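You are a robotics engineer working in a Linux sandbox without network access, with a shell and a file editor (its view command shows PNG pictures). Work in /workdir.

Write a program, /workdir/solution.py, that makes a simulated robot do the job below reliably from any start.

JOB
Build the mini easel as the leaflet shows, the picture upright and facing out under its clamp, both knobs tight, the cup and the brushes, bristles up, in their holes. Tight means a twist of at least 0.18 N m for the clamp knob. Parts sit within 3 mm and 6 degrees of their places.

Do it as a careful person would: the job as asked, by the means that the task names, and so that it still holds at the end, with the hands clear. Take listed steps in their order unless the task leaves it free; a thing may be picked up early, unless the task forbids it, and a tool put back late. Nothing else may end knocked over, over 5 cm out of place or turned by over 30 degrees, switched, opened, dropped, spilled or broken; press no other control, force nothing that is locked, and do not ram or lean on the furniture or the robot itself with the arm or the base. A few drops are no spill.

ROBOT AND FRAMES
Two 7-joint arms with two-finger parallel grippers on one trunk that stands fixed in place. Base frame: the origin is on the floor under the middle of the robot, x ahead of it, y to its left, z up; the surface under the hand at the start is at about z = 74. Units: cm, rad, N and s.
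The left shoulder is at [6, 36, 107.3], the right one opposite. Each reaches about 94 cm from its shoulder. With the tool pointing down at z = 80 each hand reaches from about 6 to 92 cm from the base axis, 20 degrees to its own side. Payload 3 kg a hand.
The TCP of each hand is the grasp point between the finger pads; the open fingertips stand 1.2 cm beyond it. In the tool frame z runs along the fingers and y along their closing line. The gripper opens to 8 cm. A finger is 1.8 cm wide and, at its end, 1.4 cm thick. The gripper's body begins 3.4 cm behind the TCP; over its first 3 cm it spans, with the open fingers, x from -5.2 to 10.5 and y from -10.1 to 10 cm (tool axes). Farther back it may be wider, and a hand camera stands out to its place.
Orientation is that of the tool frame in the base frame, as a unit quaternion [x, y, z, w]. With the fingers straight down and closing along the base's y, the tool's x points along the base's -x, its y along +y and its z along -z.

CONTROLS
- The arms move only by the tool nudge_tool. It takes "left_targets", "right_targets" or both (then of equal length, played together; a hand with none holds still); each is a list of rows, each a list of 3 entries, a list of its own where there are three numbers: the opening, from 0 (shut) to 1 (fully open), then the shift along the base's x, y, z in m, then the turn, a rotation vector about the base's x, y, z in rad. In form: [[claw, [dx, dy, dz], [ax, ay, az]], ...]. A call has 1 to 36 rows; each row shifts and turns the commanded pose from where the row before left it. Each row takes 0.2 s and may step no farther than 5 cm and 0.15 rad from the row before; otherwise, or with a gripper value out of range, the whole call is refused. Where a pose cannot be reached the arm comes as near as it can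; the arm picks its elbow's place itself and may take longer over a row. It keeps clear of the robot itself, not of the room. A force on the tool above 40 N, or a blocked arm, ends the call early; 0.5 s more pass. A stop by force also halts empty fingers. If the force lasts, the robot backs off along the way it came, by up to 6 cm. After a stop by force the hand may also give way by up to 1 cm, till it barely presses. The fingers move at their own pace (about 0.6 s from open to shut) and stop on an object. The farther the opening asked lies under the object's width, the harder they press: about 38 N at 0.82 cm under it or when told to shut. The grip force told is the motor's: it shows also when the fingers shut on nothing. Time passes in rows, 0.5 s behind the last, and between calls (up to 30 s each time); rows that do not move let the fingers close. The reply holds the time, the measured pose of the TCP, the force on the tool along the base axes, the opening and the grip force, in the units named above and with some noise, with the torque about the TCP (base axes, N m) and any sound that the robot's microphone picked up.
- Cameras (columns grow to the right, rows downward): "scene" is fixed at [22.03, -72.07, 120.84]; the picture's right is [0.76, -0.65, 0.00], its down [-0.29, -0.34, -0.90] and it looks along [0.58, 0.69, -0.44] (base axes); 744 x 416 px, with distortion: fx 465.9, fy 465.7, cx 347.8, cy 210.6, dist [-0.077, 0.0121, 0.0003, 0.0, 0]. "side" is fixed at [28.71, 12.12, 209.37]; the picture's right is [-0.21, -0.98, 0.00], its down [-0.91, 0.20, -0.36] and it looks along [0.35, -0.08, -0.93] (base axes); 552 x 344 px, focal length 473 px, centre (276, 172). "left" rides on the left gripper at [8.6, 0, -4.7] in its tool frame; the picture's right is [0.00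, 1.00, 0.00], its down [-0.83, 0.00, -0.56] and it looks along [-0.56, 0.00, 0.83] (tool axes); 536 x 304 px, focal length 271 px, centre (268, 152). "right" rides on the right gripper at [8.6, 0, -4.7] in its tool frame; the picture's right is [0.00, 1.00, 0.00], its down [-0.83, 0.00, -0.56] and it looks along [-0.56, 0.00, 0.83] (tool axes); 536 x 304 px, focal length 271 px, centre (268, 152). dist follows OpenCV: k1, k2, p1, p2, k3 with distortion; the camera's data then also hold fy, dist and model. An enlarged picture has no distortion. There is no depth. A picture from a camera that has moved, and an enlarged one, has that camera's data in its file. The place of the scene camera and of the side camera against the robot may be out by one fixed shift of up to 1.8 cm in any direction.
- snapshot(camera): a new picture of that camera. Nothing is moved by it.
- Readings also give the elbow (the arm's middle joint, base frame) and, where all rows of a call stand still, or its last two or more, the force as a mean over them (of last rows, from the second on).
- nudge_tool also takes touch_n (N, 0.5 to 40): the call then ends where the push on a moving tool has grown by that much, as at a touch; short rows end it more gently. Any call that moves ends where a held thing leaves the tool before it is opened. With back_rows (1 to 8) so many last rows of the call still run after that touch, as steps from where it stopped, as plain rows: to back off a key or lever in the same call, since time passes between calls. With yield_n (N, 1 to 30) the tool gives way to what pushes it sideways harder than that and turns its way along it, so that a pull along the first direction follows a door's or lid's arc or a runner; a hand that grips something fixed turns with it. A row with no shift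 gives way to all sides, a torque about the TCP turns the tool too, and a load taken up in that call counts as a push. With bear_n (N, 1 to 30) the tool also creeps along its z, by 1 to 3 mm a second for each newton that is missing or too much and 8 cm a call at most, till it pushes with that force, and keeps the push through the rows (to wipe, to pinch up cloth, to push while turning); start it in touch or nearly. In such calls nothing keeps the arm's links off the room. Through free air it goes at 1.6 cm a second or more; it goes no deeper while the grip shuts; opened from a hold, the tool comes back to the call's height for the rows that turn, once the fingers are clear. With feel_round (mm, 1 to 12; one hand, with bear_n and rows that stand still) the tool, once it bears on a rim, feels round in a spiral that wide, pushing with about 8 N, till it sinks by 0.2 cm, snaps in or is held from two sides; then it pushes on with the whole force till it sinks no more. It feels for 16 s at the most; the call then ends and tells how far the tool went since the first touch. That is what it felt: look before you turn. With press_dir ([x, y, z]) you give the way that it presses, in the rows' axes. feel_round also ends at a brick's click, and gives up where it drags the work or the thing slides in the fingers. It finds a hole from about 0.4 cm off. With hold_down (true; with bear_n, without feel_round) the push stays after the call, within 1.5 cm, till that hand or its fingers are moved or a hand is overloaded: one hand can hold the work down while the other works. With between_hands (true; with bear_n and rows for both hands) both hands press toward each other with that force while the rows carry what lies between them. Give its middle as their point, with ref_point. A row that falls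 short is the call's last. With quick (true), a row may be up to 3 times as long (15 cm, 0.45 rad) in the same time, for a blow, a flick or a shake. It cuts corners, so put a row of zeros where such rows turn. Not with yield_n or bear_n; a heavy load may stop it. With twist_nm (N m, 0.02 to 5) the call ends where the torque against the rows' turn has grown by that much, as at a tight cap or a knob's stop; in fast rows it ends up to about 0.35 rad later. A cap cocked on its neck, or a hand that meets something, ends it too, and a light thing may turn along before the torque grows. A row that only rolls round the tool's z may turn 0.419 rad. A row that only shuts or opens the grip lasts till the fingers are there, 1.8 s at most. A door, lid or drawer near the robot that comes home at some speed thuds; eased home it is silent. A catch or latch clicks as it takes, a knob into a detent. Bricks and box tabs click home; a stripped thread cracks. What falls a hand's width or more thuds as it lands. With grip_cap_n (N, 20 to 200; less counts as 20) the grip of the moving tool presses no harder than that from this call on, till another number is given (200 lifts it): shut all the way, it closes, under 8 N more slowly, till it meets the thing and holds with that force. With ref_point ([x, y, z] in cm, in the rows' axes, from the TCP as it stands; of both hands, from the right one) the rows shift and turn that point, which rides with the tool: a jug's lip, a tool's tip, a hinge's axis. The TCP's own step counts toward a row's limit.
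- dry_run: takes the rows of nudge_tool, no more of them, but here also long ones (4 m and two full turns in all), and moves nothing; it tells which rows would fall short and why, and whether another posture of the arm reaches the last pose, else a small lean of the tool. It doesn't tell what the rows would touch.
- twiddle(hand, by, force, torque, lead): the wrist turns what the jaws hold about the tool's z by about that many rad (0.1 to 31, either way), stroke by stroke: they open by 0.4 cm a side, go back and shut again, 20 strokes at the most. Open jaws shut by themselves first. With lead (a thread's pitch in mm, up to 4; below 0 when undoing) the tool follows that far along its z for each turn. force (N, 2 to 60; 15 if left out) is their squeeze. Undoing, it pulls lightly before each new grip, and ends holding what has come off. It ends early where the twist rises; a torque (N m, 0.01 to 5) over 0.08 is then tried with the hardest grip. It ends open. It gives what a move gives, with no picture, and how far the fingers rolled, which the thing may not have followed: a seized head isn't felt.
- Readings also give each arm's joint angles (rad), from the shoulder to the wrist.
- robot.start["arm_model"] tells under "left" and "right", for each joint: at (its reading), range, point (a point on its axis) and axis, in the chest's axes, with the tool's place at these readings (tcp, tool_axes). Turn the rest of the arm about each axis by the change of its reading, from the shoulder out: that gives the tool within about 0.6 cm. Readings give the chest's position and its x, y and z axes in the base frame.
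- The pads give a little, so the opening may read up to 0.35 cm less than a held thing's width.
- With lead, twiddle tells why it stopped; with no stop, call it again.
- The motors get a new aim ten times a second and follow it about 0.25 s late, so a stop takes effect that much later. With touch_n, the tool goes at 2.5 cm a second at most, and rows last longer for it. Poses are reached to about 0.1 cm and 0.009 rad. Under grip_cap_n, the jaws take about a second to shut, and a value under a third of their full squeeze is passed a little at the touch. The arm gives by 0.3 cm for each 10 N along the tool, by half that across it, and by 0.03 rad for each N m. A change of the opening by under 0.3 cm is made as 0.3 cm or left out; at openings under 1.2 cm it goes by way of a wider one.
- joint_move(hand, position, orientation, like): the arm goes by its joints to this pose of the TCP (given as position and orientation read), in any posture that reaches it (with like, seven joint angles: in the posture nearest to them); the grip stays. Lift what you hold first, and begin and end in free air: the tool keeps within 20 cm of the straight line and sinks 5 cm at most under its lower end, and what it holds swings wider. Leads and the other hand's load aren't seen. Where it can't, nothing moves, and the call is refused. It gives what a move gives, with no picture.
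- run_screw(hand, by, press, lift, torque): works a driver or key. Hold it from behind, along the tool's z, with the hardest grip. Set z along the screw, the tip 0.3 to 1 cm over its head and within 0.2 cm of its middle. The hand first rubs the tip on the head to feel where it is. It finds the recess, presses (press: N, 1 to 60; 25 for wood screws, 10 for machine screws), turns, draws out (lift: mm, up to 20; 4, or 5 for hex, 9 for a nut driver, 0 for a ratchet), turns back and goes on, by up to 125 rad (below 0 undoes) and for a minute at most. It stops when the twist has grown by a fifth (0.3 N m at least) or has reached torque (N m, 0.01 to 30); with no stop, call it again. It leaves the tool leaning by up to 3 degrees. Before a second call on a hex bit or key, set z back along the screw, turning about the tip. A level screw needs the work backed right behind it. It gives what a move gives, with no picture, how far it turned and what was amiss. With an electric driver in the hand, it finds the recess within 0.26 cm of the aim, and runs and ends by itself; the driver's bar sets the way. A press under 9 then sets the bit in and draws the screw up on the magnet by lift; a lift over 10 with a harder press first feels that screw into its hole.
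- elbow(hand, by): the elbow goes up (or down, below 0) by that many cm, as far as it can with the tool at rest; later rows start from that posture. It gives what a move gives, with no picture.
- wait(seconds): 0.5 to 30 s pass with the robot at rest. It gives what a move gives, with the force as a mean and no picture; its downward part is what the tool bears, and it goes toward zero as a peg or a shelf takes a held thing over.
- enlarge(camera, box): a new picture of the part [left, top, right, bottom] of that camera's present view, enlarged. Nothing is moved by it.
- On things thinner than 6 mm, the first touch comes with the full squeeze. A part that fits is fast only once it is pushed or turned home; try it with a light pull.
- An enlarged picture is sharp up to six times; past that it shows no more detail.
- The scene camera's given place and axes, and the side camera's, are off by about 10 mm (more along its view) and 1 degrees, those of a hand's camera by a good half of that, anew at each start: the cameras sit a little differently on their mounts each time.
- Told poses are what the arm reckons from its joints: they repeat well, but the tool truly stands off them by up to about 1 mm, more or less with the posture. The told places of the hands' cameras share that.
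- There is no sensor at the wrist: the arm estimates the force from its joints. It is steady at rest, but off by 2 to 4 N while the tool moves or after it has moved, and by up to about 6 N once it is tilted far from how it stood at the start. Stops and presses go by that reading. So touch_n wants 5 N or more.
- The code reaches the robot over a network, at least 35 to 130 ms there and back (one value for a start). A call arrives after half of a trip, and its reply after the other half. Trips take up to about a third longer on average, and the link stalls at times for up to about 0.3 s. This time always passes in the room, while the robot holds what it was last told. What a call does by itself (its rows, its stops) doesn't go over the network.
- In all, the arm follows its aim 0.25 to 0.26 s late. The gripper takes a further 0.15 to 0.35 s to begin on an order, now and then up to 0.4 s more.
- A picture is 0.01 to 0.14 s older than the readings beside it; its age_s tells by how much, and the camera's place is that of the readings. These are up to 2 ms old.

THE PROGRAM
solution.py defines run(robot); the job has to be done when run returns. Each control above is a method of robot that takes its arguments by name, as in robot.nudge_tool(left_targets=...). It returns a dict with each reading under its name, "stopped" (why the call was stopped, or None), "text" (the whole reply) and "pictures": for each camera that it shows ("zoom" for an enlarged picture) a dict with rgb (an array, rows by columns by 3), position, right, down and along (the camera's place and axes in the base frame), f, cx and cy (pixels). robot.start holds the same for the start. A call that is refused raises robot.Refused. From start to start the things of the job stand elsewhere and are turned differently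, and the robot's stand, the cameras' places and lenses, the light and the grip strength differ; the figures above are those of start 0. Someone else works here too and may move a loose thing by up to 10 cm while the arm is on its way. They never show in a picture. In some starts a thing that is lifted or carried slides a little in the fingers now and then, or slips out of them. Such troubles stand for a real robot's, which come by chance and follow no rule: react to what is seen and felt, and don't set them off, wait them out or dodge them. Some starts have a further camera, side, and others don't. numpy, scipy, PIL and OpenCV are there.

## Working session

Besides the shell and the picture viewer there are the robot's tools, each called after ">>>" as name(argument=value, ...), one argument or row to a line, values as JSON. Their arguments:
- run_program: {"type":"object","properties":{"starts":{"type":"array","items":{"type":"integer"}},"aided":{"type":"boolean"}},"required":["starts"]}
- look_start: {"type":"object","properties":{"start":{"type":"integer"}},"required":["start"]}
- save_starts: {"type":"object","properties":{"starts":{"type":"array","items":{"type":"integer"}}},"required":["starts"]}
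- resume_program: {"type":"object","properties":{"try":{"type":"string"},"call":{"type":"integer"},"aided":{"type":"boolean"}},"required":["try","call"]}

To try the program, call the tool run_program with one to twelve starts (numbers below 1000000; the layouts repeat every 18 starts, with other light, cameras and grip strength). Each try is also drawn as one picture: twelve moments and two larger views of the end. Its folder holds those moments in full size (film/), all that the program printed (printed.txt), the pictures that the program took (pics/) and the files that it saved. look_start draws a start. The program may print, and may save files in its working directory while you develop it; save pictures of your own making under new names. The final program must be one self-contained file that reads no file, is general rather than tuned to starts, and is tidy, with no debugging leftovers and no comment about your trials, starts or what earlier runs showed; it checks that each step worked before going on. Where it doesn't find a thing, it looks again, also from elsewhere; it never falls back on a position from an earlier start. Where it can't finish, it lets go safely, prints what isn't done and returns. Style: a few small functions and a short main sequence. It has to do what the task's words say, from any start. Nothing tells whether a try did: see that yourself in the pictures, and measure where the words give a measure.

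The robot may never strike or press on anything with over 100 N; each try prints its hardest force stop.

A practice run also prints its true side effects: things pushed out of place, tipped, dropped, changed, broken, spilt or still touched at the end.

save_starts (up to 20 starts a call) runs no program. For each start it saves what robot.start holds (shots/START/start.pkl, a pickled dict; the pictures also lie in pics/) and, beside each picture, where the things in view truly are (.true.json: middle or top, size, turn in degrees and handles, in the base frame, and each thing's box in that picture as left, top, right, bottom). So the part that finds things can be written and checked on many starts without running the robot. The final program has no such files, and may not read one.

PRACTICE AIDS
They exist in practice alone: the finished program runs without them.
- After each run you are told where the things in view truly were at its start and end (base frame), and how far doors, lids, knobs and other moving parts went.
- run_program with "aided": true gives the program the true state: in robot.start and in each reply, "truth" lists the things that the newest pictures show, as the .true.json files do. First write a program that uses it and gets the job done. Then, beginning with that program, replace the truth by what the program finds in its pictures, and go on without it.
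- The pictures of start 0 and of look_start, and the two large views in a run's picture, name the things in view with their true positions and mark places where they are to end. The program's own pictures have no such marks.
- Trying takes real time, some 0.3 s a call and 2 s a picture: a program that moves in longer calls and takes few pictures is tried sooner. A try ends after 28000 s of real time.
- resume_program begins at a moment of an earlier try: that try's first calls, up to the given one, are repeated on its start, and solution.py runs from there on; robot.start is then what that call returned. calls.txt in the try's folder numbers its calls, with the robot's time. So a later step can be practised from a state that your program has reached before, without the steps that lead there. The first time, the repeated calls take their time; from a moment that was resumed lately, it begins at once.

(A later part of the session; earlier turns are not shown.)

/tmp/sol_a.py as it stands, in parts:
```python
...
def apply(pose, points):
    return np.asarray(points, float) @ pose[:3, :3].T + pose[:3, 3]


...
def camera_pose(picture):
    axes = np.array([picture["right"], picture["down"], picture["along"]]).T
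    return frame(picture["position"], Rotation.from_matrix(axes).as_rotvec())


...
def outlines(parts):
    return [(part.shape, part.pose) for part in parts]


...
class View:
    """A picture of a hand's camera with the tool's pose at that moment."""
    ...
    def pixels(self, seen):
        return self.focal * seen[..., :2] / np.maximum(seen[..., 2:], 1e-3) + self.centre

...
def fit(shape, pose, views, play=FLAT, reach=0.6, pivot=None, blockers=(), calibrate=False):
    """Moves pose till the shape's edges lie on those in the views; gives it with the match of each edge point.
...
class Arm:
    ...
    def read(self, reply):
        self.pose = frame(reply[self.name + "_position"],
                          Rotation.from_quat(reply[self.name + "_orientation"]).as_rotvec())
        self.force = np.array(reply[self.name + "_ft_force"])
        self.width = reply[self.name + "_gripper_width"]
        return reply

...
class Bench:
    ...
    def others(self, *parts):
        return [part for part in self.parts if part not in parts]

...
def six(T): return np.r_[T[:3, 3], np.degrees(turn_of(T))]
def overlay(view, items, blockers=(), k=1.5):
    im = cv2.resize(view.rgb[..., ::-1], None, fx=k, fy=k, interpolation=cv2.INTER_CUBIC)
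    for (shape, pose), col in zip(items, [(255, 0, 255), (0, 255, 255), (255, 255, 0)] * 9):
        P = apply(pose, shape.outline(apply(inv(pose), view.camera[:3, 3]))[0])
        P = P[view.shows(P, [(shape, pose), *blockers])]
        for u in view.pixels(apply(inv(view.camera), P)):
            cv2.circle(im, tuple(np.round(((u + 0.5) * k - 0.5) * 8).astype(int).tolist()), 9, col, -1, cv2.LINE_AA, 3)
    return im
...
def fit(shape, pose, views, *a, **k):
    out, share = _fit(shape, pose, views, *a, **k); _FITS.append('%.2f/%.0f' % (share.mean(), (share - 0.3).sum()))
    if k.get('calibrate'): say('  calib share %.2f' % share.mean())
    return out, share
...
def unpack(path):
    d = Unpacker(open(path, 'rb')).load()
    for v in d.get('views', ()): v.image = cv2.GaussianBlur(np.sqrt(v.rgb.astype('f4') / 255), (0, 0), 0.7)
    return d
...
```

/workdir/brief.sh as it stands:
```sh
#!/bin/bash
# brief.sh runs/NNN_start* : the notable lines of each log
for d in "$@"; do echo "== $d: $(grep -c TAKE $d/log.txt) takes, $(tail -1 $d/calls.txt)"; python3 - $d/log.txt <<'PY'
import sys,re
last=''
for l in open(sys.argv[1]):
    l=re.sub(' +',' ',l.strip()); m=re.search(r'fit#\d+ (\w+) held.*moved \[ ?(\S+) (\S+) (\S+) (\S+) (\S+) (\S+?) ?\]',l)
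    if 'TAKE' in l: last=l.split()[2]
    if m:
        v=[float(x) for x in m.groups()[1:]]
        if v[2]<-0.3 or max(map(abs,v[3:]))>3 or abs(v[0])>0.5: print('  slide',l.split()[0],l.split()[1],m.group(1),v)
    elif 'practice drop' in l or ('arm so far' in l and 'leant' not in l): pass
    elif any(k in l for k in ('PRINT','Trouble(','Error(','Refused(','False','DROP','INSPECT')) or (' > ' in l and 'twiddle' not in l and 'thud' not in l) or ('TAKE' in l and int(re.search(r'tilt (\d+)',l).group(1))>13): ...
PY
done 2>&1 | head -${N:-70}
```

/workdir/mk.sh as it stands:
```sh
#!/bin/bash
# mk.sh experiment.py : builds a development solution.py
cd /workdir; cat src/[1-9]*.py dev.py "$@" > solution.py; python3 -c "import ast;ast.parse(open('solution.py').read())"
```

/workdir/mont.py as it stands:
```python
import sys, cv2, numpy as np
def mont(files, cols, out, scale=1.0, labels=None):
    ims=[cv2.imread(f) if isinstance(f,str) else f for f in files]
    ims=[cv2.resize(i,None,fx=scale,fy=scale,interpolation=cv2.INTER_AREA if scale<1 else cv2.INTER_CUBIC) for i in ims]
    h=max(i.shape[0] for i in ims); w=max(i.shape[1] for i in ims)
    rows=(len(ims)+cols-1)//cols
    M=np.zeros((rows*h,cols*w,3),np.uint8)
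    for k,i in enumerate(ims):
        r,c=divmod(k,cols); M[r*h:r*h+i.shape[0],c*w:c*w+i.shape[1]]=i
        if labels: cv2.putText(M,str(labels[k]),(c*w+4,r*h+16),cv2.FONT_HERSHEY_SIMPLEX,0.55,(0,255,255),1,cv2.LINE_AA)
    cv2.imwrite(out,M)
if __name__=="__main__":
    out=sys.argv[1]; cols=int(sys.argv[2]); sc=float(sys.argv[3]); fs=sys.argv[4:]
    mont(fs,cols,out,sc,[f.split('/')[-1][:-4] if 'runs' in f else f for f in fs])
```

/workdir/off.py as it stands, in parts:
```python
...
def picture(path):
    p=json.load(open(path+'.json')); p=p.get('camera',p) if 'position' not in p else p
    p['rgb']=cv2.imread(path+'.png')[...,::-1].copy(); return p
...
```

```bash
cd /workdir && cat src/6_*.py
```

```text
# ---------------------------------------------------------------- measuring

WOBBLE = (0.02, 0.02, 0.03, 0.02, 0.02, 0.02)       # freedom of a post in its socket
RATTLE = (0.3, 0.3, 0.03, 0.015, 0.015, 0.05)       # and of a part in the rack or the stand
CREEP = (0.2, 0.2, 0.15, 0, 0, 0.012)               # and of the base between two looks
LOOSE = (0.4, 0.4, 0.4, 0.05, 0.05, 0.05)           # and of a part that has fallen or is held out
SWAY = (0.2, 0.2, 0.04, 0.005, 0.004, 0.03)         # and of the rail on the loose posts
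ASPECTS = (0, 0), (0, -0.45), (1.5, 0), (1.5, -0.45), (2.0, 0), (-0.7, -0.2), (0.7, 0), (-0.7, 0.25), (0.9, 0.3), (0, 0.3)


def measure(arm, part, views, play=FLAT, reach=0.6, pivot=None, need=0.5, rivals=()):
    """Fits a part to the views, from where it is thought to be and from the rival poses; more widely if need be."""
    around, fits = outlines(arm.bench.others(part) + [arm.partner.hand]), []
    for scope in (1, 2.5):
        fits += [fit(part.shape, pose, views, np.multiply(play, scope), reach * scope, pivot, around)
                 for pose in (part.pose, *rivals)]
        pose, match = max(fits, key=lambda entry: (entry[1] - 0.3).sum() + 2 * (entry is fits[0]))
        if match.mean() > 0.7:
            break
    if match.sum() < need * (len(match) + 10):
        raise Trouble(f"the {part.kind} is not where it was expected")
    part.put(pose, part.holder)


def vantages(arm, point, distance, aspects):
    """For these yaws and leans, the tool poses that look at a point and have room."""
    tools = np.array([arm.vantage(point, distance, yaw, lean) for yaw, lean in aspects])
    return tools[(arm.room(tools, arm.bench.parts, arm.width) > 2) & (arm.skeleton(tools)[2] > 0.3)]


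def tour(arm, point, distance):
    return vantages(arm, point, distance, [(arm.bearing(point) / 2 - arm.side * yaw, lean) for yaw, lean in ASPECTS])[:6]


def views_around(arm, points, distance):
    arm.bench.use(arm)
    views = []
    for tool in tour(arm, points.mean(0), distance):
        with suppress(Trouble):
            arm.travel(tool)
            views.append(arm.look(points, 2.5))
    return views


def calibrate(arm, parts):
    """Finds how the camera sits on its hand by looking from several sides at the handiest of these parts."""
    part = max(parts, key=lambda part: len(tour(arm, part.middle, 32)) + 1.5 * arm.bench.dice.random())
    views = views_around(arm, part.skin, 32)
    pose, mount, around = part.pose, arm.mount, outlines(arm.bench.others(part))
    for reach in (3.5, 1.2, 0.4):
        pose, match = fit(part.shape, pose, views, (1, 1, 0.1, 0, 0, 0.1), reach, None, around, calibrate=True)
    if match.mean() < 0.6 or len(views) < 2:
        arm.mount = mount
        raise Trouble(f"the views of the {part.kind} do not agree")
    part.put(shift(z=arm.bench.table - pose[2, 3]) @ pose)


def plainest(bench, part, pose):
    """Of the poses that look like this one, the one that is most nearly upright and level."""
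    pose = min(pose @ twins(part), key=tilt)
    if tilt(pose) < 0.1 and abs(pose[2, 3] - bench.table) < 0.35:
        return frame((*pose[:2, 3], bench.table), (0, 0, heading(pose)))
    if HOLDS[part.kind].symmetry > 4 and 0.3 < tilt(pose) < pi - 0.3:
        return pose @ turned(z=np.arctan2(pose[2, 1], pose[2, 0]))
    return pose


def look_alikes(part, pose):
    """Poses that fill nearly the same room: turned over or end for end, and slid lengthwise."""
    size, middle = np.ptp(part.shape.bounds, axis=1), part.shape.middle
    slides = np.outer((0, -1, 1, -2, 2), size == size.max()) if size.max() > 10 else [(0, 0, 0)]
    turns = [face @ turned(z=turn) for face in FACES for turn in (0, pi) if norm(abs(face[:3, :3]) @ size - size) < 2.5]
    return distinct(part, [pose @ frame(middle + slide) @ turn @ frame(-middle) for slide in slides for turn in turns])


def buried(bench, part, pose):
    """The share of a part that would lie inside other things. Upright, it may stand in or around another kind."""
    core = apply(pose, part.shape.core)
    return np.any([other.shape.holds(apply(inv(other.pose), core)) & (other.kind == part.kind or tilt(pose) > 0.3)
                   for other in bench.others(part)], axis=0).mean()


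def identify(bench, part, guesses, views):
    """Puts a lost part at the pose near these guesses whose edges show best, if they show well enough."""
    around, fits = outlines(bench.others(part)), []
    for _ in range(3):
        for guess in guesses:
            pose, match = fit(part.shape, guess, views, np.multiply(LOOSE, 3), 1.0, guess @ frame(part.shape.middle), around)
            fits.append((pose, match * (1 - 2 * buried(bench, part, pose))))
        pose, match = max(fits, key=lambda entry: (entry[1] - 0.3).sum())
        guesses = look_alikes(part, pose)
    if match.sum() > 0.52 * (len(match) + 0.1 * len(part.shape.edge) * len(views)):
        part.put(plainest(bench, part, right_way_round(part, pose, views)))


def inspect(bench, part, guesses):
    """Looks from close by at the place where a lost part may be."""
    middle = apply(guesses[0], part.shape.middle)
    arm = max(bench.arms, key=lambda arm: len(tour(arm, middle, 30)) + bench.dice.random())
    identify(bench, part, guesses, views_around(arm, apply(guesses[0], part.shape.skin), 30))


def hunt(bench, part, views):
    """Seeks a lost part where it was, came from or belongs if its colour shows there, then in other likely places."""
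    survey, ruled_out = Survey(bench, views), [NOWHERE[:3, 3]]
    for pose in (part.last, part.home[0], bench.base.pose @ part.seat):
        if part.offset is NOWHERE and survey.support(survey.evidence(part), apply(pose, part.shape.core)[None]).mean() > 0.25:
            inspect(bench, part, [pose])
    while part.offset is NOWHERE and len(ruled_out) < 4:
        guesses = survey.guesses(part, ruled_out)
        inspect(bench, part, guesses)
        ruled_out.append(apply(guesses[0], part.shape.middle))


def standing_posts(bench):
    return sorted((post for post in bench.all("post") if post.holder is bench.base), key=lambda post: post.offset[0, 3])


def on_posts(part):
    return part.kind not in ("base", "post", "cup", "brush")


def bearers(bench, part):
    """What a part goes on, the base or one or two posts, each with the points of it that matter."""
    if not on_posts(part):
        return {bench.base: apply(bench.base.pose, bench.base.shape.edge[::12])}
    heights = (21.9, 22.2, POST_TIP) if part.kind == "knob" else (15, 17, 19, 21, 22, POST_TIP)
    return {post: apply(post.pose, [(0, 0, z) for z in heights])
            for post in standing_posts(bench) if abs(post.offset - part.seat)[0, 3] < 9}


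def follow_rail(arm, reach):
    """Measures the rail and leans each post so that it goes through its hole."""
    rail = arm.bench.all("rail")[0]
    measure(arm, rail, [arm.look(rail.skin)], SWAY, reach)
    for post in standing_posts(arm.bench):
        x, y, z = min(apply(inv(post.pose) @ rail.pose, [(x, 0, 0) for x in POST_X]), key=norm)
        post.put(post.pose @ turned(-y / z, x / z) @ shift(z=z - POST_WOOD), post.holder)


def sight(arm, part, reach):
    """Measures what a part goes on: the base, and how the posts lean in their sockets."""
    base = arm.bench.base
    with suppress(Trouble if on_posts(part) else ()):
        measure(arm, base, [arm.look(base.skin)], CREEP, reach, need=0.4)
    if part.kind == "knob":
        follow_rail(arm, reach)
        reach = 0.1
    for post, points in bearers(arm.bench, part).items():
        if post is not base:
            measure(arm, post, [arm.look(points)], WOBBLE, reach, post.pose @ shift(z=1.0), 0.25)


def seat_of(bench, part):
    """Where a part goes, on the base or along the posts as they stand."""
    if not on_posts(part):
        return bench.base.pose @ part.seat
    x, y, z = (inv(RISER) @ part.seat)[:3, 3]
    left, right = (apply(post.pose, [(0, 0, 0), (0, 0, POST_WOOD)]) for post in standing_posts(bench))
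    foot, top = left + (right - left) * (x - POST_X[0]) / np.ptp(POST_X)
    up = unit(top - foot)
    back = unit(np.cross(up, right[1] - left[1]))
    return np.vstack([np.c_[np.cross(back, up), back, up, foot], (0, 0, 0, 1)]) @ shift(0, y, z)


def nearby(arm, tool, merit):
    """Of the poses with room around and above a tool pose, the one with the most merit."""
    tools = np.array([shift(*step) @ tool for step in product(range(-12, 13, 4), range(-12, 13, 4), (0, 4, 8))])
    roomy = arm.room(tools, arm.bench.others(arm.load), arm.width, arm.load) > 1.2
    return max([tool, *tools[roomy]], key=lambda near: merit(near) - 0.02 * gap(near, tool)[0])


def clutter_behind(arm, tool):
    """The share of the load that the camera would see against other things than the bare table."""
    camera, bench = tool @ arm.mount, arm.bench
    rays = apply(tool @ arm.load.offset, arm.load.shape.skin[::3]) - camera[:3, 3]
    ground = camera[:3, 3] + rays * (bench.table - camera[2, 3]) / np.minimum(rays[:, 2:], -0.1)
    return hidden(ground, camera, outlines(bench.others(arm.load)), 0.8).mean()


def slid(part):
    """The poses to which a held part may have slid between the pads."""
    closing = part.holder.pose[:3, 1]
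    down = unit(closing * closing[2] - (0, 0, 1))
    return [frame(drop * down) @ part.pose for drop in np.arange(0.6, 3.1, 0.6)]


def grasp_of(arm):
    """Measures how the load sits between the pads, where it may have slid; gives the tool's pose in its frame."""
    part = arm.load
    arm.travel(nearby(arm, arm.aim, lambda tool: -2 * clutter_behind(arm, tool)))
    views = [arm.look(points, 0.8) for points in (part.skin, part.skin[part.shape.skin[:, 2] < 2])]
    measure(arm, part, views, (0.2, 0.1, 0.15, 0.004, 0.015, 0.006), 0.4, arm.pose, 0.3, slid(part))
    return inv(part.offset)


def seated(arm, part):
    """Looks at a part from the front, and if need be from other sides; tells whether it is down in its seat."""
    bench, placed = arm.bench, part.pose
    middle, front = part.skin.mean(0), heading(bench.base.pose) + pi / 2
    for tool in vantages(arm, middle, 30, [(front + yaw, lean) for lean in (0.35, 0) for yaw in (0, 0.6, -0.6)])[:3]:
        arm.travel(tool)
        with suppress(Trouble):
            measure(arm, part, [arm.look(part.skin)], (0.2, 0.1, 0.3, 0.02, 0.03, 0.02), 0.5)
            if abs(inv(placed) @ part.pose)[2, 3] < 0.35:
                return True
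        part.put(placed, part.holder)
    return False
```

```bash
cd /workdir && cat src/7_*.py; cat x10.py x20.py
```

```text
# ---------------------------------------------------------------- handling

PITCH, TWIST = 1.0, 0.3                             # of the knobs' thread in mm, and their tightening in N m


def check_on(arm, part):
    """Measures a part from just before the grip; it counts as lost if it is not there."""
    views, middle = [arm.look(part.skin)], part.pose @ frame(part.shape.middle)
    if part.holder is arm.partner:
        return measure(arm, part, views, LOOSE, pivot=middle, rivals=slid(part) + look_alikes(part, part.pose))
    try:
        if part.holder:
            return measure(arm, part, views, RATTLE)
        if tilt(part.pose) > 0.01:
            return measure(arm, part, views, np.divide(LOOSE, 3), pivot=middle)
        return measure(arm, part, views, rivals=[part.pose @ turned(z=pi)] * (TURNS.get(part.kind) == 2))
    except Trouble:
        part.put(NOWHERE)
        raise


def take(part, plan):
    """Looks at a part from close by, grips it and lifts it free, or has the other hand let go of it."""
    arm, grasp, giver = plan.arm, plan.grasp, plan.arm.partner
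    arm.bench.use(arm)
    part.put(plan.start, part.holder)
    arm.grip(plan.width + SLACK)
    arm.travel(part.pose @ grasp @ shift(z=-9))
    check_on(arm, part)
    if gap(part.pose, plan.start)[1] > 0.5:
        raise Trouble(f"the {part.kind} lies the other way round")
    tool = part.pose @ grasp
    arm.go(tool @ shift(z=-4))
    if arm.feel(tool, 12) and gap(arm.pose, tool)[0] > 0.5:
        raise Trouble(f"the fingers met something at the {part.kind}")
    arm.grip(0)
    if arm.empty or not -0.45 - 2 * part.fallen < arm.width - plan.width < 0.25:
        arm.grip(max(plan.width, arm.width) + SLACK)
        raise Trouble(f"the fingers missed the {part.kind}")
    gripped = arm.pose @ shift(z=(inv(arm.pose) @ tool)[2, 3]) @ inv(grasp)
    if giver.load:
        let_go(giver, gripped, arm)
        giver.park()
    else:
        part.home = part.home if part.fallen else (part.pose, part.holder)
        part.put(gripped, arm)
        arm.go(shift(z=LIFT) @ arm.aim, step=1.0)


def let_go(arm, pose, holder=None):
    """Leaves the load at a pose and draws the hand back."""
    arm.load.put(pose, holder)
    arm.grip(arm.width + SLACK)
    arm.go(arm.aim @ shift(z=-7))


def move(part, plan):
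    """Carries a part to another place on the table. Where it may tip there, it is sought afresh."""
    arm, spot, fallen = plan.arm, plan.goal, part.fallen
    take(part, plan)
    with suppress(Trouble if fallen else ()):
        grasp_of(arm)
    arm.travel(shift(z=LIFT) @ spot @ inv(part.offset))
    arm.bring(shift(z=-0.4) @ spot)
    if arm.empty or (part.pose - spot)[2, 3] > 0.45:
        raise Trouble(f"the {part.kind} did not come down on the table")
    let_go(arm, NOWHERE if fallen else spot)
    if fallen:
        survey(arm.bench)


def threaded(arm):
    """Turns the knob onto its stud; tells whether the thread took, in which case a pull is felt or lifts the rail."""
    rail, rolls = arm.bench.all("rail")[0], np.linspace(0.3, 1.5, 5)
    arm.play([arm.aim @ turned(z=roll) for roll in rolls], bear_n=5)
    arm.rest()
    follow_rail(arm, 0.3)
    down, knob, rail_down = arm.aim, arm.load.pose, rail.pose
    held_back = arm.feel(down @ shift(z=-1.0))
    arm.rest()
    lift = (arm.load.pose - knob)[2, 3]
    with suppress(Trouble):
        measure(arm, rail, [arm.look(rail.skin)], (0.1, 0.1, 0.2, 0.01, 0.03, 0.01), 0.4, knob, rivals=[rail_down @ shift(z=lift)])
    rise = (rail.pose @ inv(rail_down) @ knob - knob)[2, 3]
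    rail.put(rail_down, rail.holder)
    if held_back or rise > 0.45 * lift:
        arm.feel(down @ shift(z=0.3))
        return True
    arm.play([arm.aim @ turned(z=-roll) for roll in rolls])
    return False


def peck(arm, seat, entry, caught, release):
    """Lowers the load to where seat() tells; at a rim, tries a little to each side. Tells whether it went in."""
    part, end = arm.load, release - 0.5 * (release < 1)
    for aside in [(0, 0), *polygon(6, 0.13)]:
        goal = seat() @ shift(*aside)
        for height in (entry + 0.9, entry + 0.4, end):
            if arm.bring(goal @ shift(z=height)):
                break
        height = (inv(goal) @ part.pose)[2, 3]
        if release + 0.4 < height < caught:
            arm.bring(goal @ shift(z=end), 20)
        if arm.empty or height < caught and (part.kind != "knob" or threaded(arm)):
            return True
        arm.bring(goal @ shift(z=max(entry, height) + 0.9), 25)
    arm.bring(seat() @ shift(z=max(entry, height) + 2), 25)
    return False


def insert(arm, twin):
    """One try at putting the load into its seat; tells whether it went deep enough to be let go."""
    bench, part = arm.bench, arm.load
    hold = HOLDS[part.kind]
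    before = shift(0, -2.5 * (part.kind == "canvas"), hold.entry + 2) @ twin @ grasp_of(arm)
    target = np.vstack(list(bearers(bench, part).values()))
    arm.travel(nearby(arm, seat_of(bench, part) @ before, lambda tool: arm.sees(tool, target, [(part.shape, tool @ part.offset)])))
    sight(arm, part, 0.7)
    arm.travel(seat_of(bench, part) @ before)
    with suppress(Trouble):
        sight(arm, part, 0.2)
    return peck(arm, lambda: seat_of(bench, part), hold.entry, hold.caught, hold.release)


def tighten(arm):
    """Runs the knob in the fingers down its stud; tells whether the twist rose as asked at the end of the thread."""
    rolled = 0
    for _ in range(6):
        reply = arm.read(arm.robot.twiddle(hand=arm.name, by=31, torque=TWIST, lead=PITCH))
        arm.aim, rolled, stopped = arm.pose, rolled + reply["fingers rolled"], reply["stopped"] or ""
        if "nothing" in stopped or "torque" in stopped and rolled > 25:
            break
    return "torque" in stopped


def press_home(arm, ledge):
    """Pushes down a ledge that hangs askew on the posts, with the fingertips between them."""
    top, seat = (ledge.pose @ tool_at((0, LEDGE_HOLES, height), pi / 2, 0.75) for height in (17, 2.3))
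    arm.grip(0)
    arm.travel(top)
    arm.feel(seat, 15)
    arm.go(top)
    arm.grip(3)


def mount(part, plan):
    """Takes a part, leaves it in its seat and checks that it is there."""
    arm, bench = plan.arm, plan.arm.bench
    twin = inv(bench.base.pose @ part.seat @ shift(z=HOLDS[part.kind].release)) @ plan.goal
    take(part, plan)
    if not any(insert(arm, twin) for _ in range(3)):
        raise Trouble(f"the {part.kind} does not go in")
    fast = part.kind != "knob" or tighten(arm)
    let_go(arm, seat_of(bench, part) @ twin, bench.base)
    for _ in range(3 if part.kind == "ledge" else 1):
        if fast and seated(arm, part):
            return
        if part.kind == "ledge":
            press_home(arm, part)
    part.put(NOWHERE)
    raise Trouble(f"the {part.kind} is not in its seat")


def make_way(bench, part, site, due=True):
    """Does what is needed before one hand can take a part straight to its seat; gives the plan for that, or None."""
    for _ in range(6):
        if plan := Seating(bench, part, site).plan(part.pose):
            return plan
        if due and part.fallen and part.kind not in ("spacer", "knob", "cup") and (plans := hand_over(bench, part)):
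            take(part, giving := plans[0])
            giving.arm.travel(giving.goal @ inv(part.offset))
            return plans[1]
        if not (detour := next_move(bench, part, site)):
            break
        move(*detour)
    return None


def put_back(arm):
    """Returns the load to where it stood or, failing that, lays it at a free spot or lowers it where it is."""
    bench, part = arm.bench, arm.load
    (home, holder), around = part.home, bench.others(part)
    spots = free_spots(bench, part, around)
    for spot in [home, *rests(bench, part, spots, around), *spots]:
        if plan := grips(bench, part, spot, around, {0: (inv(part.offset), 0, arm.width)}).get((arm, 0)):
            with suppress(Trouble):
                arm.travel(shift(z=LIFT + 2) @ plan.goal @ plan.grasp)
                if spot is not home or not holder:
                    break
                if peck(arm, lambda: plan.goal, 2.6, 1.6, 0):
                    return let_go(arm, plan.goal, holder)
    arm.feel(shift(z=bench.table - 0.4 - part.skin[:, 2].min()) @ arm.aim)
    return let_go(arm, NOWHERE if holder or part.fallen else part.pose)


def clear_hands(bench):
    """After a mishap: draws the hands back, empties and parks them."""
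    for arm in sorted(bench.arms, key=lambda arm: arm.load is not None):
        arm.rest()
        arm.aim = arm.pose
        if arm.load and arm.empty:
            arm.load.put(NOWHERE)
        arm.play(arm.path(arm.aim, [shift(z=4) @ arm.aim if arm.load else arm.aim @ shift(z=-4)], 1.0))
        if arm.load:
            put_back(arm)
        arm.park()


# ---------------------------------------------------------------- the job

def survey(bench):
    """Looks over the table, and again from elsewhere while things are missing. A part may be hidden till later."""
    views = []
    for stray in (0, 1, 1):
        views += bench.look_around(stray)
        bench.find_all(views)
        for part in bench.job * bench.begun:
            if part.offset is NOWHERE:
                hunt(bench, part, views)
        if not bench.missing:
            break
    for part in bench.missing:
        if not bench.begun or part not in bench.job[1:]:
            raise Trouble(f"the {part.kind} cannot be found")
    return views


def prepare(bench):
    """Finds the parts, and how the cameras sit on the hands."""
    for arm in bench.arms:
        arm.go(shift(z=bench.table + 38 - arm.pose[2, 3]) @ arm.pose)
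    bench.arms[1].park()
    views = survey(bench)
    for arm in bench.arms[::-1]:
        calibrate(arm, bench.all("base") + bench.all("ledge") + bench.all("rail"))
    bench.find_all(views)
    if bench.missing:
        raise Trouble(f"the {bench.missing[0].kind} cannot be found")
    canvas, = bench.all("canvas")
    canvas.put(right_way_round(canvas, canvas.pose, views), canvas.holder)
    for kind in ("spacer", "knob"):
        left, right = bench.all(kind)
        left.offset, right.offset = sorted((left.offset, right.offset), key=lambda pose: -pose[1, 3])
    bench.begun = True


def place_base(bench):
    """Stands the base where both hands can work on it, after moving what it would put out of reach."""
    site = choose_site(bench)
    for part in bench.job[1:]:
        if part.holder is None and part.offset is not NOWHERE:
            make_way(bench, part, site, due=False)
    if not (plan := make_way(bench, bench.base, site)):
        raise Trouble("no hand can bring the base into reach")
    move(bench.base, plan)


def recalibrate(bench):
    for arm in (bench.busy, bench.busy.partner):
        calibrate(arm, [bench.base])


def install(bench, part):
    """Brings a part to its seat, unless it has dropped into that by itself."""
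    seats = bench.base.pose @ part.seat @ twins(part)
    if any(np.less(gap(seat, part.pose), (0.6, 0.15)).all() for seat in seats):
        return part.put(part.pose, bench.base)
    if part.offset is NOWHERE:
        raise Trouble(f"the {part.kind} cannot be found")
    if not (plan := make_way(bench, part, bench.base.pose)):
        raise Trouble(f"no hand can bring the {part.kind} to its place")
    return mount(part, plan)


def persist(step, bench, *things):
    """Does a step; after a mishap, clears the hands, looks at everything afresh and tries again."""
    for attempt in range(6):
        try:
            if attempt:
                clear_hands(bench)
            if attempt and bench.begun:
                survey(bench)
            return step(bench, *things)
        except (Trouble, bench.busy.robot.Refused) as trouble:
            reason = trouble
            print(f"Trying again: {reason}.")
    raise Trouble(reason)


def run(robot):
    bench = Bench(robot)
    try:
        for step in (prepare, place_base, recalibrate):
            persist(step, bench)
        for part in bench.job[1:]:
            persist(install, bench, part)
    except Trouble as trouble:
        print(f"Stopped: {trouble}. Not in place:", ", ".join(p.kind for p in bench.job[1:] if p.holder is not bench.base))
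        with suppress(Trouble):
            clear_hands(bench)
    with suppress(Trouble):
        bench.busy.park()
run = traced(run)

# practice: the fingers let parts fall once, somewhere on a carry
_dice = None
KINDS = globals().get('KINDS', ('base', 'post', 'spacer', 'ledge', 'clamp', 'rail', 'knob', 'cup', 'brush')); CHANCE = globals().get('CHANCE', 0.6); _DONE = set()
def _drop(arm, goal):
    global _dice; _dice = _dice or np.random.default_rng(int(abs(arm.bench.base.pose[0, 3]) * 1e6))
    part = arm.load
    if part.kind in KINDS and id(part) not in _DONE:
        _DONE.add(id(part))
        if _dice.random() < CHANCE:
            poses = arm.path(arm.aim, arm.route(goal), 3.0); k = _dice.integers(1, max(2, len(poses) - 1))
            arm.play(poses[:k]); say('DROP', state(part))
            arm.claw = (arm.width + 1.2) / 8; arm.play(poses[k:k + 3] or [arm.aim]); arm.rest(); arm.grip(0)
            raise Trouble('practice drop')
_insert = insert
def insert(arm, twin):
    part = arm.load
    _drop(arm, seat_of(arm.bench, part) @ shift(z=HOLDS[part.kind].entry + 2) @ twin @ inv(part.offset))
    return _insert(arm, twin)
hook('take', None, lambda r, part, plan: part.kind == 'base' and _drop(plan.arm, shift(z=LIFT) @ plan.goal @ inv(part.offset)))
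run = traced(run)
```

```bash
cd /workdir && cp -r src src_old5 && grep -E "calib|mount|PRINT" runs/049_start77/log.txt | head -30; grep -hE "mount" runs/04[789]_start*/log.txt | awk '{$1="";print}' | awk 'NR%4==3||NR%4==0' | head -60
```

```text
[80]   calib share 0.81
[80]   calib share 0.81
[80]   calib share 0.80
[80]   mount right [-0.42 -0.42  0.88  0.29  0.02 -0.34]
[107]   calib share 0.95
[107]   calib share 0.95
[107]   calib share 0.95
[107]   mount left [-0.56 -0.07  0.17  0.61  0.09 -0.23]
[115] PRINT Trying again: the spacer is not where it was expected.
[238] PRINT Trying again: the spacer is not where it was expected.
[355] PRINT Trying again: the spacer is not where it was expected.
[478] PRINT Trying again: the spacer is not where it was expected.
[595] PRINT Trying again: the spacer is not where it was expected.
[712] PRINT Trying again: the spacer is not where it was expected.
[712] PRINT Stopped: the spacer is not where it was expected. Not in place: post, post, spacer, spacer, ledge, canvas, clamp, rail, knob, knob, cup, brush, brush
 mount left [ 0.12 0.11 -0.92 0.29 -0.18 0.39]
 mount right [-0.22 -0.01 -1.29 -0.44 -0.03 0.3 ]
 mount left [-0.11 -0.01 -0.61 0.57 -0.3 0.47]
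 mount right [-0.54 -0.2 -0.54 0.14 0.3 -1.04]
 mount left [ 0.04 -0.09 -0.01 0.15 0.23 0.2 ]
 mount right [-0.25 0.19 -0.68 0.77 0.03 -1.24]
 mount left [-0.28 0.2 -0.71 -0.1 -0.68 -0.29]
 mount right [ 0.22 -0.19 -0.45 -0.49 -0.21 0.36]
 mount right [ 0.57 -0.16 -0.19 -0.16 0.16 -0.05]
 mount left [ 0.16 -0.18 -0.09 -0.13 -0.27 0.12]
 mount left [-0.25 -0.31 0.23 -0.1 -0.16 0.1 ]
 mount right [ 0.2 0.24 0.01 -0.06 0.15 -0.17]
 mount left [ 0.04 0.35 -0.77 0.55 0.14 0.22]
 mount right [ 0.43 0.03 -0.08 -0.12 -0.01 0.07]
 mount left [-0.04 0.56 -0.14 0.67 0.13 0.51]
 mount right [ 0.14 0.53 0.88 0.25 0.47 -0.92]
 mount left [ 0.05 0.02 -0.24 -0.36 -0.31 0.36]
 mount right [-0.08 -0.34 -0. 0.22 -0.01 -0.23]
 mount right [ 0.11 0.15 0.53 0.35 0.59 -0.84]
 mount left [ 0.26 -0.26 0.19 0.42 0.11 0.21]
 mount left [ 0.31 -0.51 -0.81 0.43 0.17 0.12]
 mount right [-0.45 0.27 -0.83 0.71 0.27 -0.05]
 mount right [-0.11 -0.47 1.14 0.37 -0.22 0.22]
 mount left [-0.02 -0.08 -0.11 0.27 -0.19 -0.56]
 mount left [ 0.16 0.5 0.12 0.32 -0.39 0.1 ]
 mount right [ 0.39 -0.03 -0.11 -0.41 -0.09 -0.31]
 mount right [ 0.27 -0.32 -0.31 0.17 -0.06 1.08]
 mount left [ 0.13 0.26 -0.34 -0.11 -0.07 0.25]
 mount left [ 0.49 -0.57 0.3 0.63 0.06 -0.07]
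 mount right [-0. -0.2 -0.42 0.11 -0.01 -0.03]
 mount right [ 0.35 -0.3 0.65 -0.09 -0.03 -0.09]
 mount left [ 0.27 0.03 1.14 -0.18 -0.49 0.52]
 mount left [ 0.2 0.43 0.7 0.16 0.19 -0.25]
 mount right [ 0.18 0.03 0.06 -0.27 0.42 0.02]
 mount left [ 0.15 0.03 0.08 0.63 0.82 -1.05]
 mount right [-0.78 0.55 0.06 0.5 -0.75 -0.29]
 mount left [ 0.72 0.24 -0.1 -0.41 -0.3 -0.15]
 mount right [ 0.03 -0.35 -0.92 0.73 0.47 -0.69]
 mount right [ 0.13 0.44 0.29 0.4 -0.01 -0.1 ]
 mount left [ 0.14 -0.33 -0.56 0.49 0.33 0.2 ]
 mount left [ 0.14 -0.09 0.12 0.54 0.51 0.63]
 mount right [-0.47 -0.02 0.45 -0.16 0.11 -0.32]
 mount left [-0.11 0.56 0.46 0.51 -0.89 -0.12]
 mount right [ 0.14 0.77 -1.16 0.18 -0.03 -0. ]
 mount left [-0.49 0.15 -1.07 0.22 0.45 0.07]
 mount right [-0.82 0.4 0.55 -0.09 -0.07 0.79]
 mount left [ 0.05 0.43 0.24 0.41 0.44 -0.51]
 mount right [ 0.21 -0.18 0.53 0.09 -0.11 -0.09]
 mount left [-0.08 0.48 -1.5 -0.28 0.55 0.11]
 mount right [ 0.5 -0.11 0.41 0.32 -0.09 -0.43]
 mount left [ 0.15 0.1 0.14 -0.45 -0.25 -0.37]
 mount right [ 0.05 0.11 -1.3 0.23 -0.35 0.07]
 mount right [-0.09 0.41 0.04 -0.45 -0.16 -0.5 ]
 mount left [-0.23 -0.08 0.47 0.39 0.04 0.62]
 mount left [ 0.71 -0.28 -0.74 -0.13 -0.39 0.08]
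 mount right [-0.51 -0.1 0.86 -0.85 0.28 -0.67]
 mount right [ 0.06 0.5 -0.27 0.25 0.26 -0.48]
 mount left [ 0.43 1.3 -0.47 -0.02 -0.75 0.58]
```

```bash
cd /workdir && for d in runs/04[789]_start*; do echo -n "$(basename $d): "; grep -E "calib share" $d/log.txt | awk '{printf "%s ", $NF}' | awk '{for(i=3;i<=NF;i+=3) printf "%s ", $i; print ""}'; done; cat b2.sh
```

```text
047_start39: 0.79 0.94 0.92 0.92 
047_start41: 0.90 0.92 0.92 0.94 
047_start42: 0.90 0.95 0.93 0.92 
047_start44: 0.84 0.95 0.92 0.91 
047_start50: 0.92 0.96 0.94 0.94 
047_start51: 0.86 0.98 0.94 0.94 
047_start52: 0.92 0.90 0.93 0.94 
047_start53: 0.80 0.95 0.89 0.86 
048_start54: 0.86 0.94 0.93 0.94 
048_start55: 0.92 0.98 0.94 0.95 
048_start56: 0.98 0.92 0.92 0.93 
048_start58: 0.88 0.91 0.94 0.93 
048_start60: 0.89 0.94 0.92 0.91 
048_start61: 0.88 0.93 0.93 0.93 
048_start63: 0.83 0.98 0.94 0.92 
048_start64: 0.84 0.92 0.92 0.90 
048_start65: 0.86 0.94 0.92 0.92 
048_start66: 0.92 0.94 0.92 0.92 
048_start67: 0.89 0.94 0.94 0.93 
048_start68: 0.80 0.96 0.92 0.92 
049_start69: 0.89 0.96 0.92 0.93 
049_start70: 0.90 0.91 0.94 0.93 
049_start71: 0.87 0.97 0.93 0.92 
049_start72: 0.77 0.93 0.94 0.92 
049_start73: 0.81 0.98 0.92 0.93 
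049_start74: 0.99 0.92 0.91 0.94 
049_start75: 0.91 0.92 0.92 0.91 
049_start76: 0.87 0.94 0.94 0.94 
049_start77: 0.80 0.95 
049_start78: 0.81 0.97 0.92 0.91 
#!/bin/bash
# b2.sh dirs : terse problem lines only
for d in "$@"; do N=999 ./brief.sh $d | grep -v "slide\|TAKE\|> nudge_tool {} \['\|INSPECT 1 guesses.*cup at\|_fail_fast" | sed -E 's/ guesses [0-9] views \[[^]]*\]//; s/PRINT Trying again/TRY/; s/stopped in row.*held thing left.*/slip/; s/ fits.*//' | awk '{k=$0; sub(/^ *\[[0-9]+\]/,"",k); gsub(/INSPECT [0-9]+/,"",k); if(!(k in s) || /DROP/){s[k]=1; print}}' | cut -c1-150 | tail -${T:-8}; done
```

```bash
cd /workdir && sed -n 1,30p runs/049_start77/log.txt | cut -c1-330; ls runs/049_start77 | head -40; cat runs/049_start77/calls.txt | sed -n 50,82p | cut -c1-150
```

```text
[56] found [('base', 68.4, 18.5, -178), ('spacer', 50.6, 18.1, 163), ('spacer', 44.2, 37.5, -50), ('ledge', 58.9, 40.8, 76), ('clamp', 62.2, -12.8, -90), ('rail', 51.8, -22.2, -82), ('knob', 46.0, 30.1, -68), ('knob', 60.4, 5.0, -68), ('cup', 72.9, 5.2, -180), ('rack', 79.1, 41.4, -85), ('stand', 71.2, -14.5, -89), ('leaflet', 8
[80]   calib share 0.81
[80]   calib share 0.81
[80]   calib share 0.80
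[80]   mount right [-0.42 -0.42  0.88  0.29  0.02 -0.34]
[107]   calib share 0.95
[107]   calib share 0.95
[107]   calib share 0.95
[107]   mount left [-0.56 -0.07  0.17  0.61  0.09 -0.23]
[107] found [('base', 67.8, 18.2, -178), ('spacer', 50.2, 17.2, 162), ('spacer', 43.5, 36.8, -50), ('ledge', 58.1, 40.5, 77), ('clamp', 61.5, -13.2, -90), ('rail', 50.9, -22.5, -81), ('knob', 45.3, 29.5, -68), ('knob', 59.8, 4.5, -68), ('cup', 72.2, 4.7, 180), ('rack', 78.4, 40.7, -85), ('stand', 70.8, -15.1, -90), ('leaflet', 7
[107] SAVED s0
[107] TAKE spacer right merit 1.00 from [50.24 17.19] tilt 0 to [ 62. -40.  74.] tilt 0 tool z [-0.  0. -1.] [ 0.  0. -1.]
[115]   fit#1 spacer  0.50/36 0.49/35 moved [-0.  0.  0. -0. -0.  0.] at [50.24 17.19 74.  ]
[115] PRINT Trying again: the spacer is not where it was expected.
[115] SAVED c115
[115]   clear [(None, 8.0), (None, 4.09)] [50.21 17.31 84.45]
[176] found [('base', 67.8, 18.2, -178), ('spacer', 43.5, 36.8, -50), ('spacer', -1000.0, 0.0, 0), ('ledge', 58.2, 40.5, 77), ('clamp', 61.5, -13.2, -90), ('rail', 50.9, -22.5, -81), ('knob', 45.5, 29.4, -67), ('knob', 59.8, 4.5, -68), ('cup', -1000.0, 0.0, 0), ('rack', 78.4, 40.7, -85), ('stand', 70.8, -15.3, -90), ('leaflet', 
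[203] INSPECT 1 guesses 6 views [50.24 17.19 75.1 ] -> spacer at [50.3 17.4 75.1] tilt 0 [([50.3, 17.5, 75.1], 0)] fits 0.69/484 0.45/194
[230] INSPECT 1 guesses 6 views [72.15  4.74 76.4 ] -> cup at [72.1  4.9 76.4] tilt 0 [([72.1, 4.9, 76.4], 0)] fits 0.89/475 0.18/-91
[230] SAVED s0
[230] TAKE spacer right merit 1.00 from [50.3  17.39] tilt 0 to [ 66. -36.  74.] tilt 0 tool z [ 0.  0. -1.] [ 0.  0. -1.]
[238]   fit#2 spacer  0.44/26 0.44/26 moved [-0.  0.  0.  0.  0.  0.] at [50.3  17.39 74.  ]
[238] PRINT Trying again: the spacer is not where it was expected.
[238] SAVED c238
[238]   clear [(None, 8.0), (None, 4.09)] [50.46 17.47 84.41]
[299] found [('base', 67.8, 18.3, -178), ('spacer', 43.5, 36.8, -50), ('spacer', -1000.0, 0.0, 0), ('ledge', 58.2, 40.5, 77), ('clamp', 61.6, -13.2, -90), ('rail', 50.9, -22.5, -81), ('knob', 45.3, 29.5, -67), ('knob', 59.8, 4.5, -68), ('cup', -1000.0, 0.0, 0), ('rack', 78.4, 40.7, -85), ('stand', 70.8, -15.3, -90), ('leaflet', 
[326] INSPECT 1 guesses 6 views [50.3  17.39 75.1 ] -> spacer at [50.3 17.4 75.1] tilt 0 [([50.3, 17.5, 75.1], 0)] fits 0.68/474 0.44/171
[350] INSPECT 1 guesses 6 views [72.08  4.87 76.4 ] -> cup at [72.1  4.8 76.4] tilt 0 [([72.1, 4.9, 76.4], 0)] fits 0.55/198 0.20/-105
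[350] SAVED s0
[350] TAKE spacer right merit 1.00 from [50.3  17.37] tilt 0 to [ 66. -36.  74.] tilt 0 tool z [ 0.  0. -1.] [ 0.  0. -1.]
c115.pkl
c238.pkl
c355.pkl
c478.pkl
c595.pkl
c712.pkl
calls.txt
film
film.png
fit001_spacer.jpg
fit002_spacer.jpg
fit003_spacer.jpg
fit004_spacer.jpg
fit005_spacer.jpg
fit006_spacer.jpg
h176.pkl
h203.pkl
h299.pkl
h326.pkl
h416.pkl
h443.pkl
h539.pkl
h563.pkl
h656.pkl
h680.pkl
i0203_spacer.jpg
i0230_cup.jpg
i0326_spacer.jpg
i0350_cup.jpg
i0443_spacer.jpg
i0470_cup.jpg
i0563_spacer.jpg
i0590_cup.jpg
i0680_spacer.jpg
i0707_cup.jpg
i203.pkl
i230.pkl
i326.pkl
i350.pkl
i443.pkl
50 65.9 s nudge_tool
51 67.0 s wait
52 67.2 s snapshot
53 68.1 s elbow
54 70.2 s nudge_tool
55 71.3 s wait
56 71.5 s snapshot
57 90.0 s elbow
58 92.3 s nudge_tool
59 93.4 s wait
60 93.6 s enlarge
61 94.5 s elbow
62 96.4 s nudge_tool
63 97.6 s wait
64 97.8 s enlarge
65 98.7 s elbow
66 104.0 s nudge_tool
67 105.1 s wait
68 105.2 s enlarge
69 106.4 s elbow
70 108.2 s nudge_tool
71 109.4 s wait
72 109.5 s enlarge
73 110.5 s elbow
74 113.3 s nudge_tool
75 114.4 s wait
76 114.6 s enlarge
77 115.5 s elbow
78 123.0 s nudge_tool
79 124.1 s wait
80 124.4 s enlarge
81 126.1 s elbow
82 129.3 s nudge_tool
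```

```bash
cd /workdir && python3 mont.py /tmp/m.png 2 0.7 runs/049_start77/fit001_spacer.jpg runs/049_start77/i0203_spacer.jpg; ls runs/049_start77/pics | head -40; cat off.py
```

```text
000_left.json
000_left.png
000_right.json
000_right.png
000_scene.json
000_scene.png
000_side.json
000_side.png
012_left.json
012_left.png
016_left.json
016_left.png
021_left.json
021_left.png
026_left.json
026_left.png
031_left.json
031_left.png
035_left.json
035_left.png
044_right.json
044_right.png
049_right.json
049_right.png
054_right.json
054_right.png
059_right.json
059_right.png
063_right.json
063_right.png
068_right.json
068_right.png
073_zoom.json
073_zoom.png
078_zoom.json
078_zoom.png
083_zoom.json
083_zoom.png
087_zoom.json
087_zoom.png
import os, json; _cwd=os.getcwd(); os.makedirs('/tmp/o',exist_ok=True); os.chdir('/tmp/o')
exec(open(os.environ.get('SOL','/workdir/solution.py')).read()); os.chdir(_cwd)
def picture(path):
    p=json.load(open(path+'.json')); p=p.get('camera',p) if 'position' not in p else p
    p['rgb']=cv2.imread(path+'.png')[...,::-1].copy(); return p
class Rb:
    def __init__(s,n): s.start=pickle.load(open(f'/workdir/shots/{n}/start.pkl','rb'))
```

View /tmp/m.png

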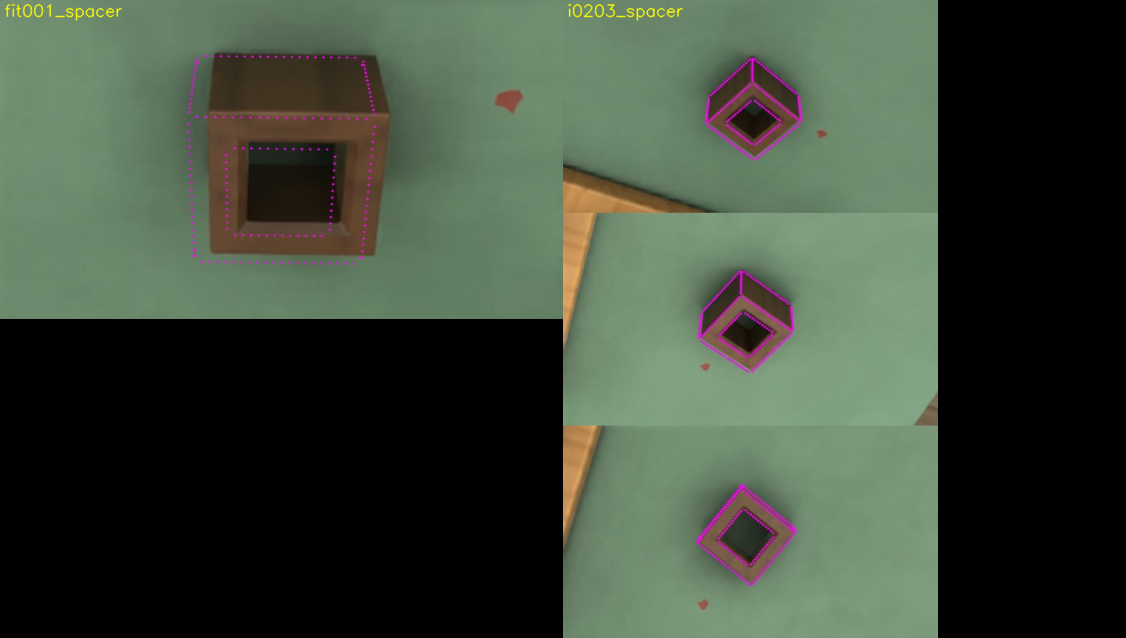

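```bash
cd /workdir && ./mk.sh x0.py && cat > t16.py <<'E'
exec(open('/workdir/off.py').read())
import glob
d=sys.argv[1]; b=unpack(d+'/s0.pkl')['bench']
def views_of(files, arm):
    out=[]
    for f in files:
        p=picture(f[:-4]); arm.pose=camera_pose(p)@inv(arm.told_mount); arm.width=8; out.append(View(arm,p))
    return out
z=sorted(glob.glob(d+'/pics/*_zoom.png'))[:6]
arm=b.arms[1]; vs=views_of(z,arm)
part=min([p for p in b.parts if p.kind in('base','ledge','rail')], key=lambda p: norm(vs[0].pixels(apply(inv(vs[0].camera),p.middle))-np.array(vs[0].rgb.shape[1::-1])/2))
print(part.kind, six(inv(arm.told_mount)@arm.mount))
pose,m=fit(part.shape,part.pose,vs,(1,1,.1,0,0,.1),.4,None,outlines(b.others(part)))
print(m.mean(), six(pose))
ims=[overlay(v,[(part.shape,pose)],outlines(b.others(part)),1) for v in vs]
cv2.imwrite('/tmp/m.png',np.vstack([np.hstack(ims[:2]),np.hstack(ims[2:4]),np.hstack(ims[4:6])]))
E
python3 t16.py runs/049_start77
```

```text
rail [-0.42 -0.42  0.88  0.29  0.02 -0.34]
0.79157144 [ 50.98 -22.33  73.94  -0.    -0.   -81.24]
```

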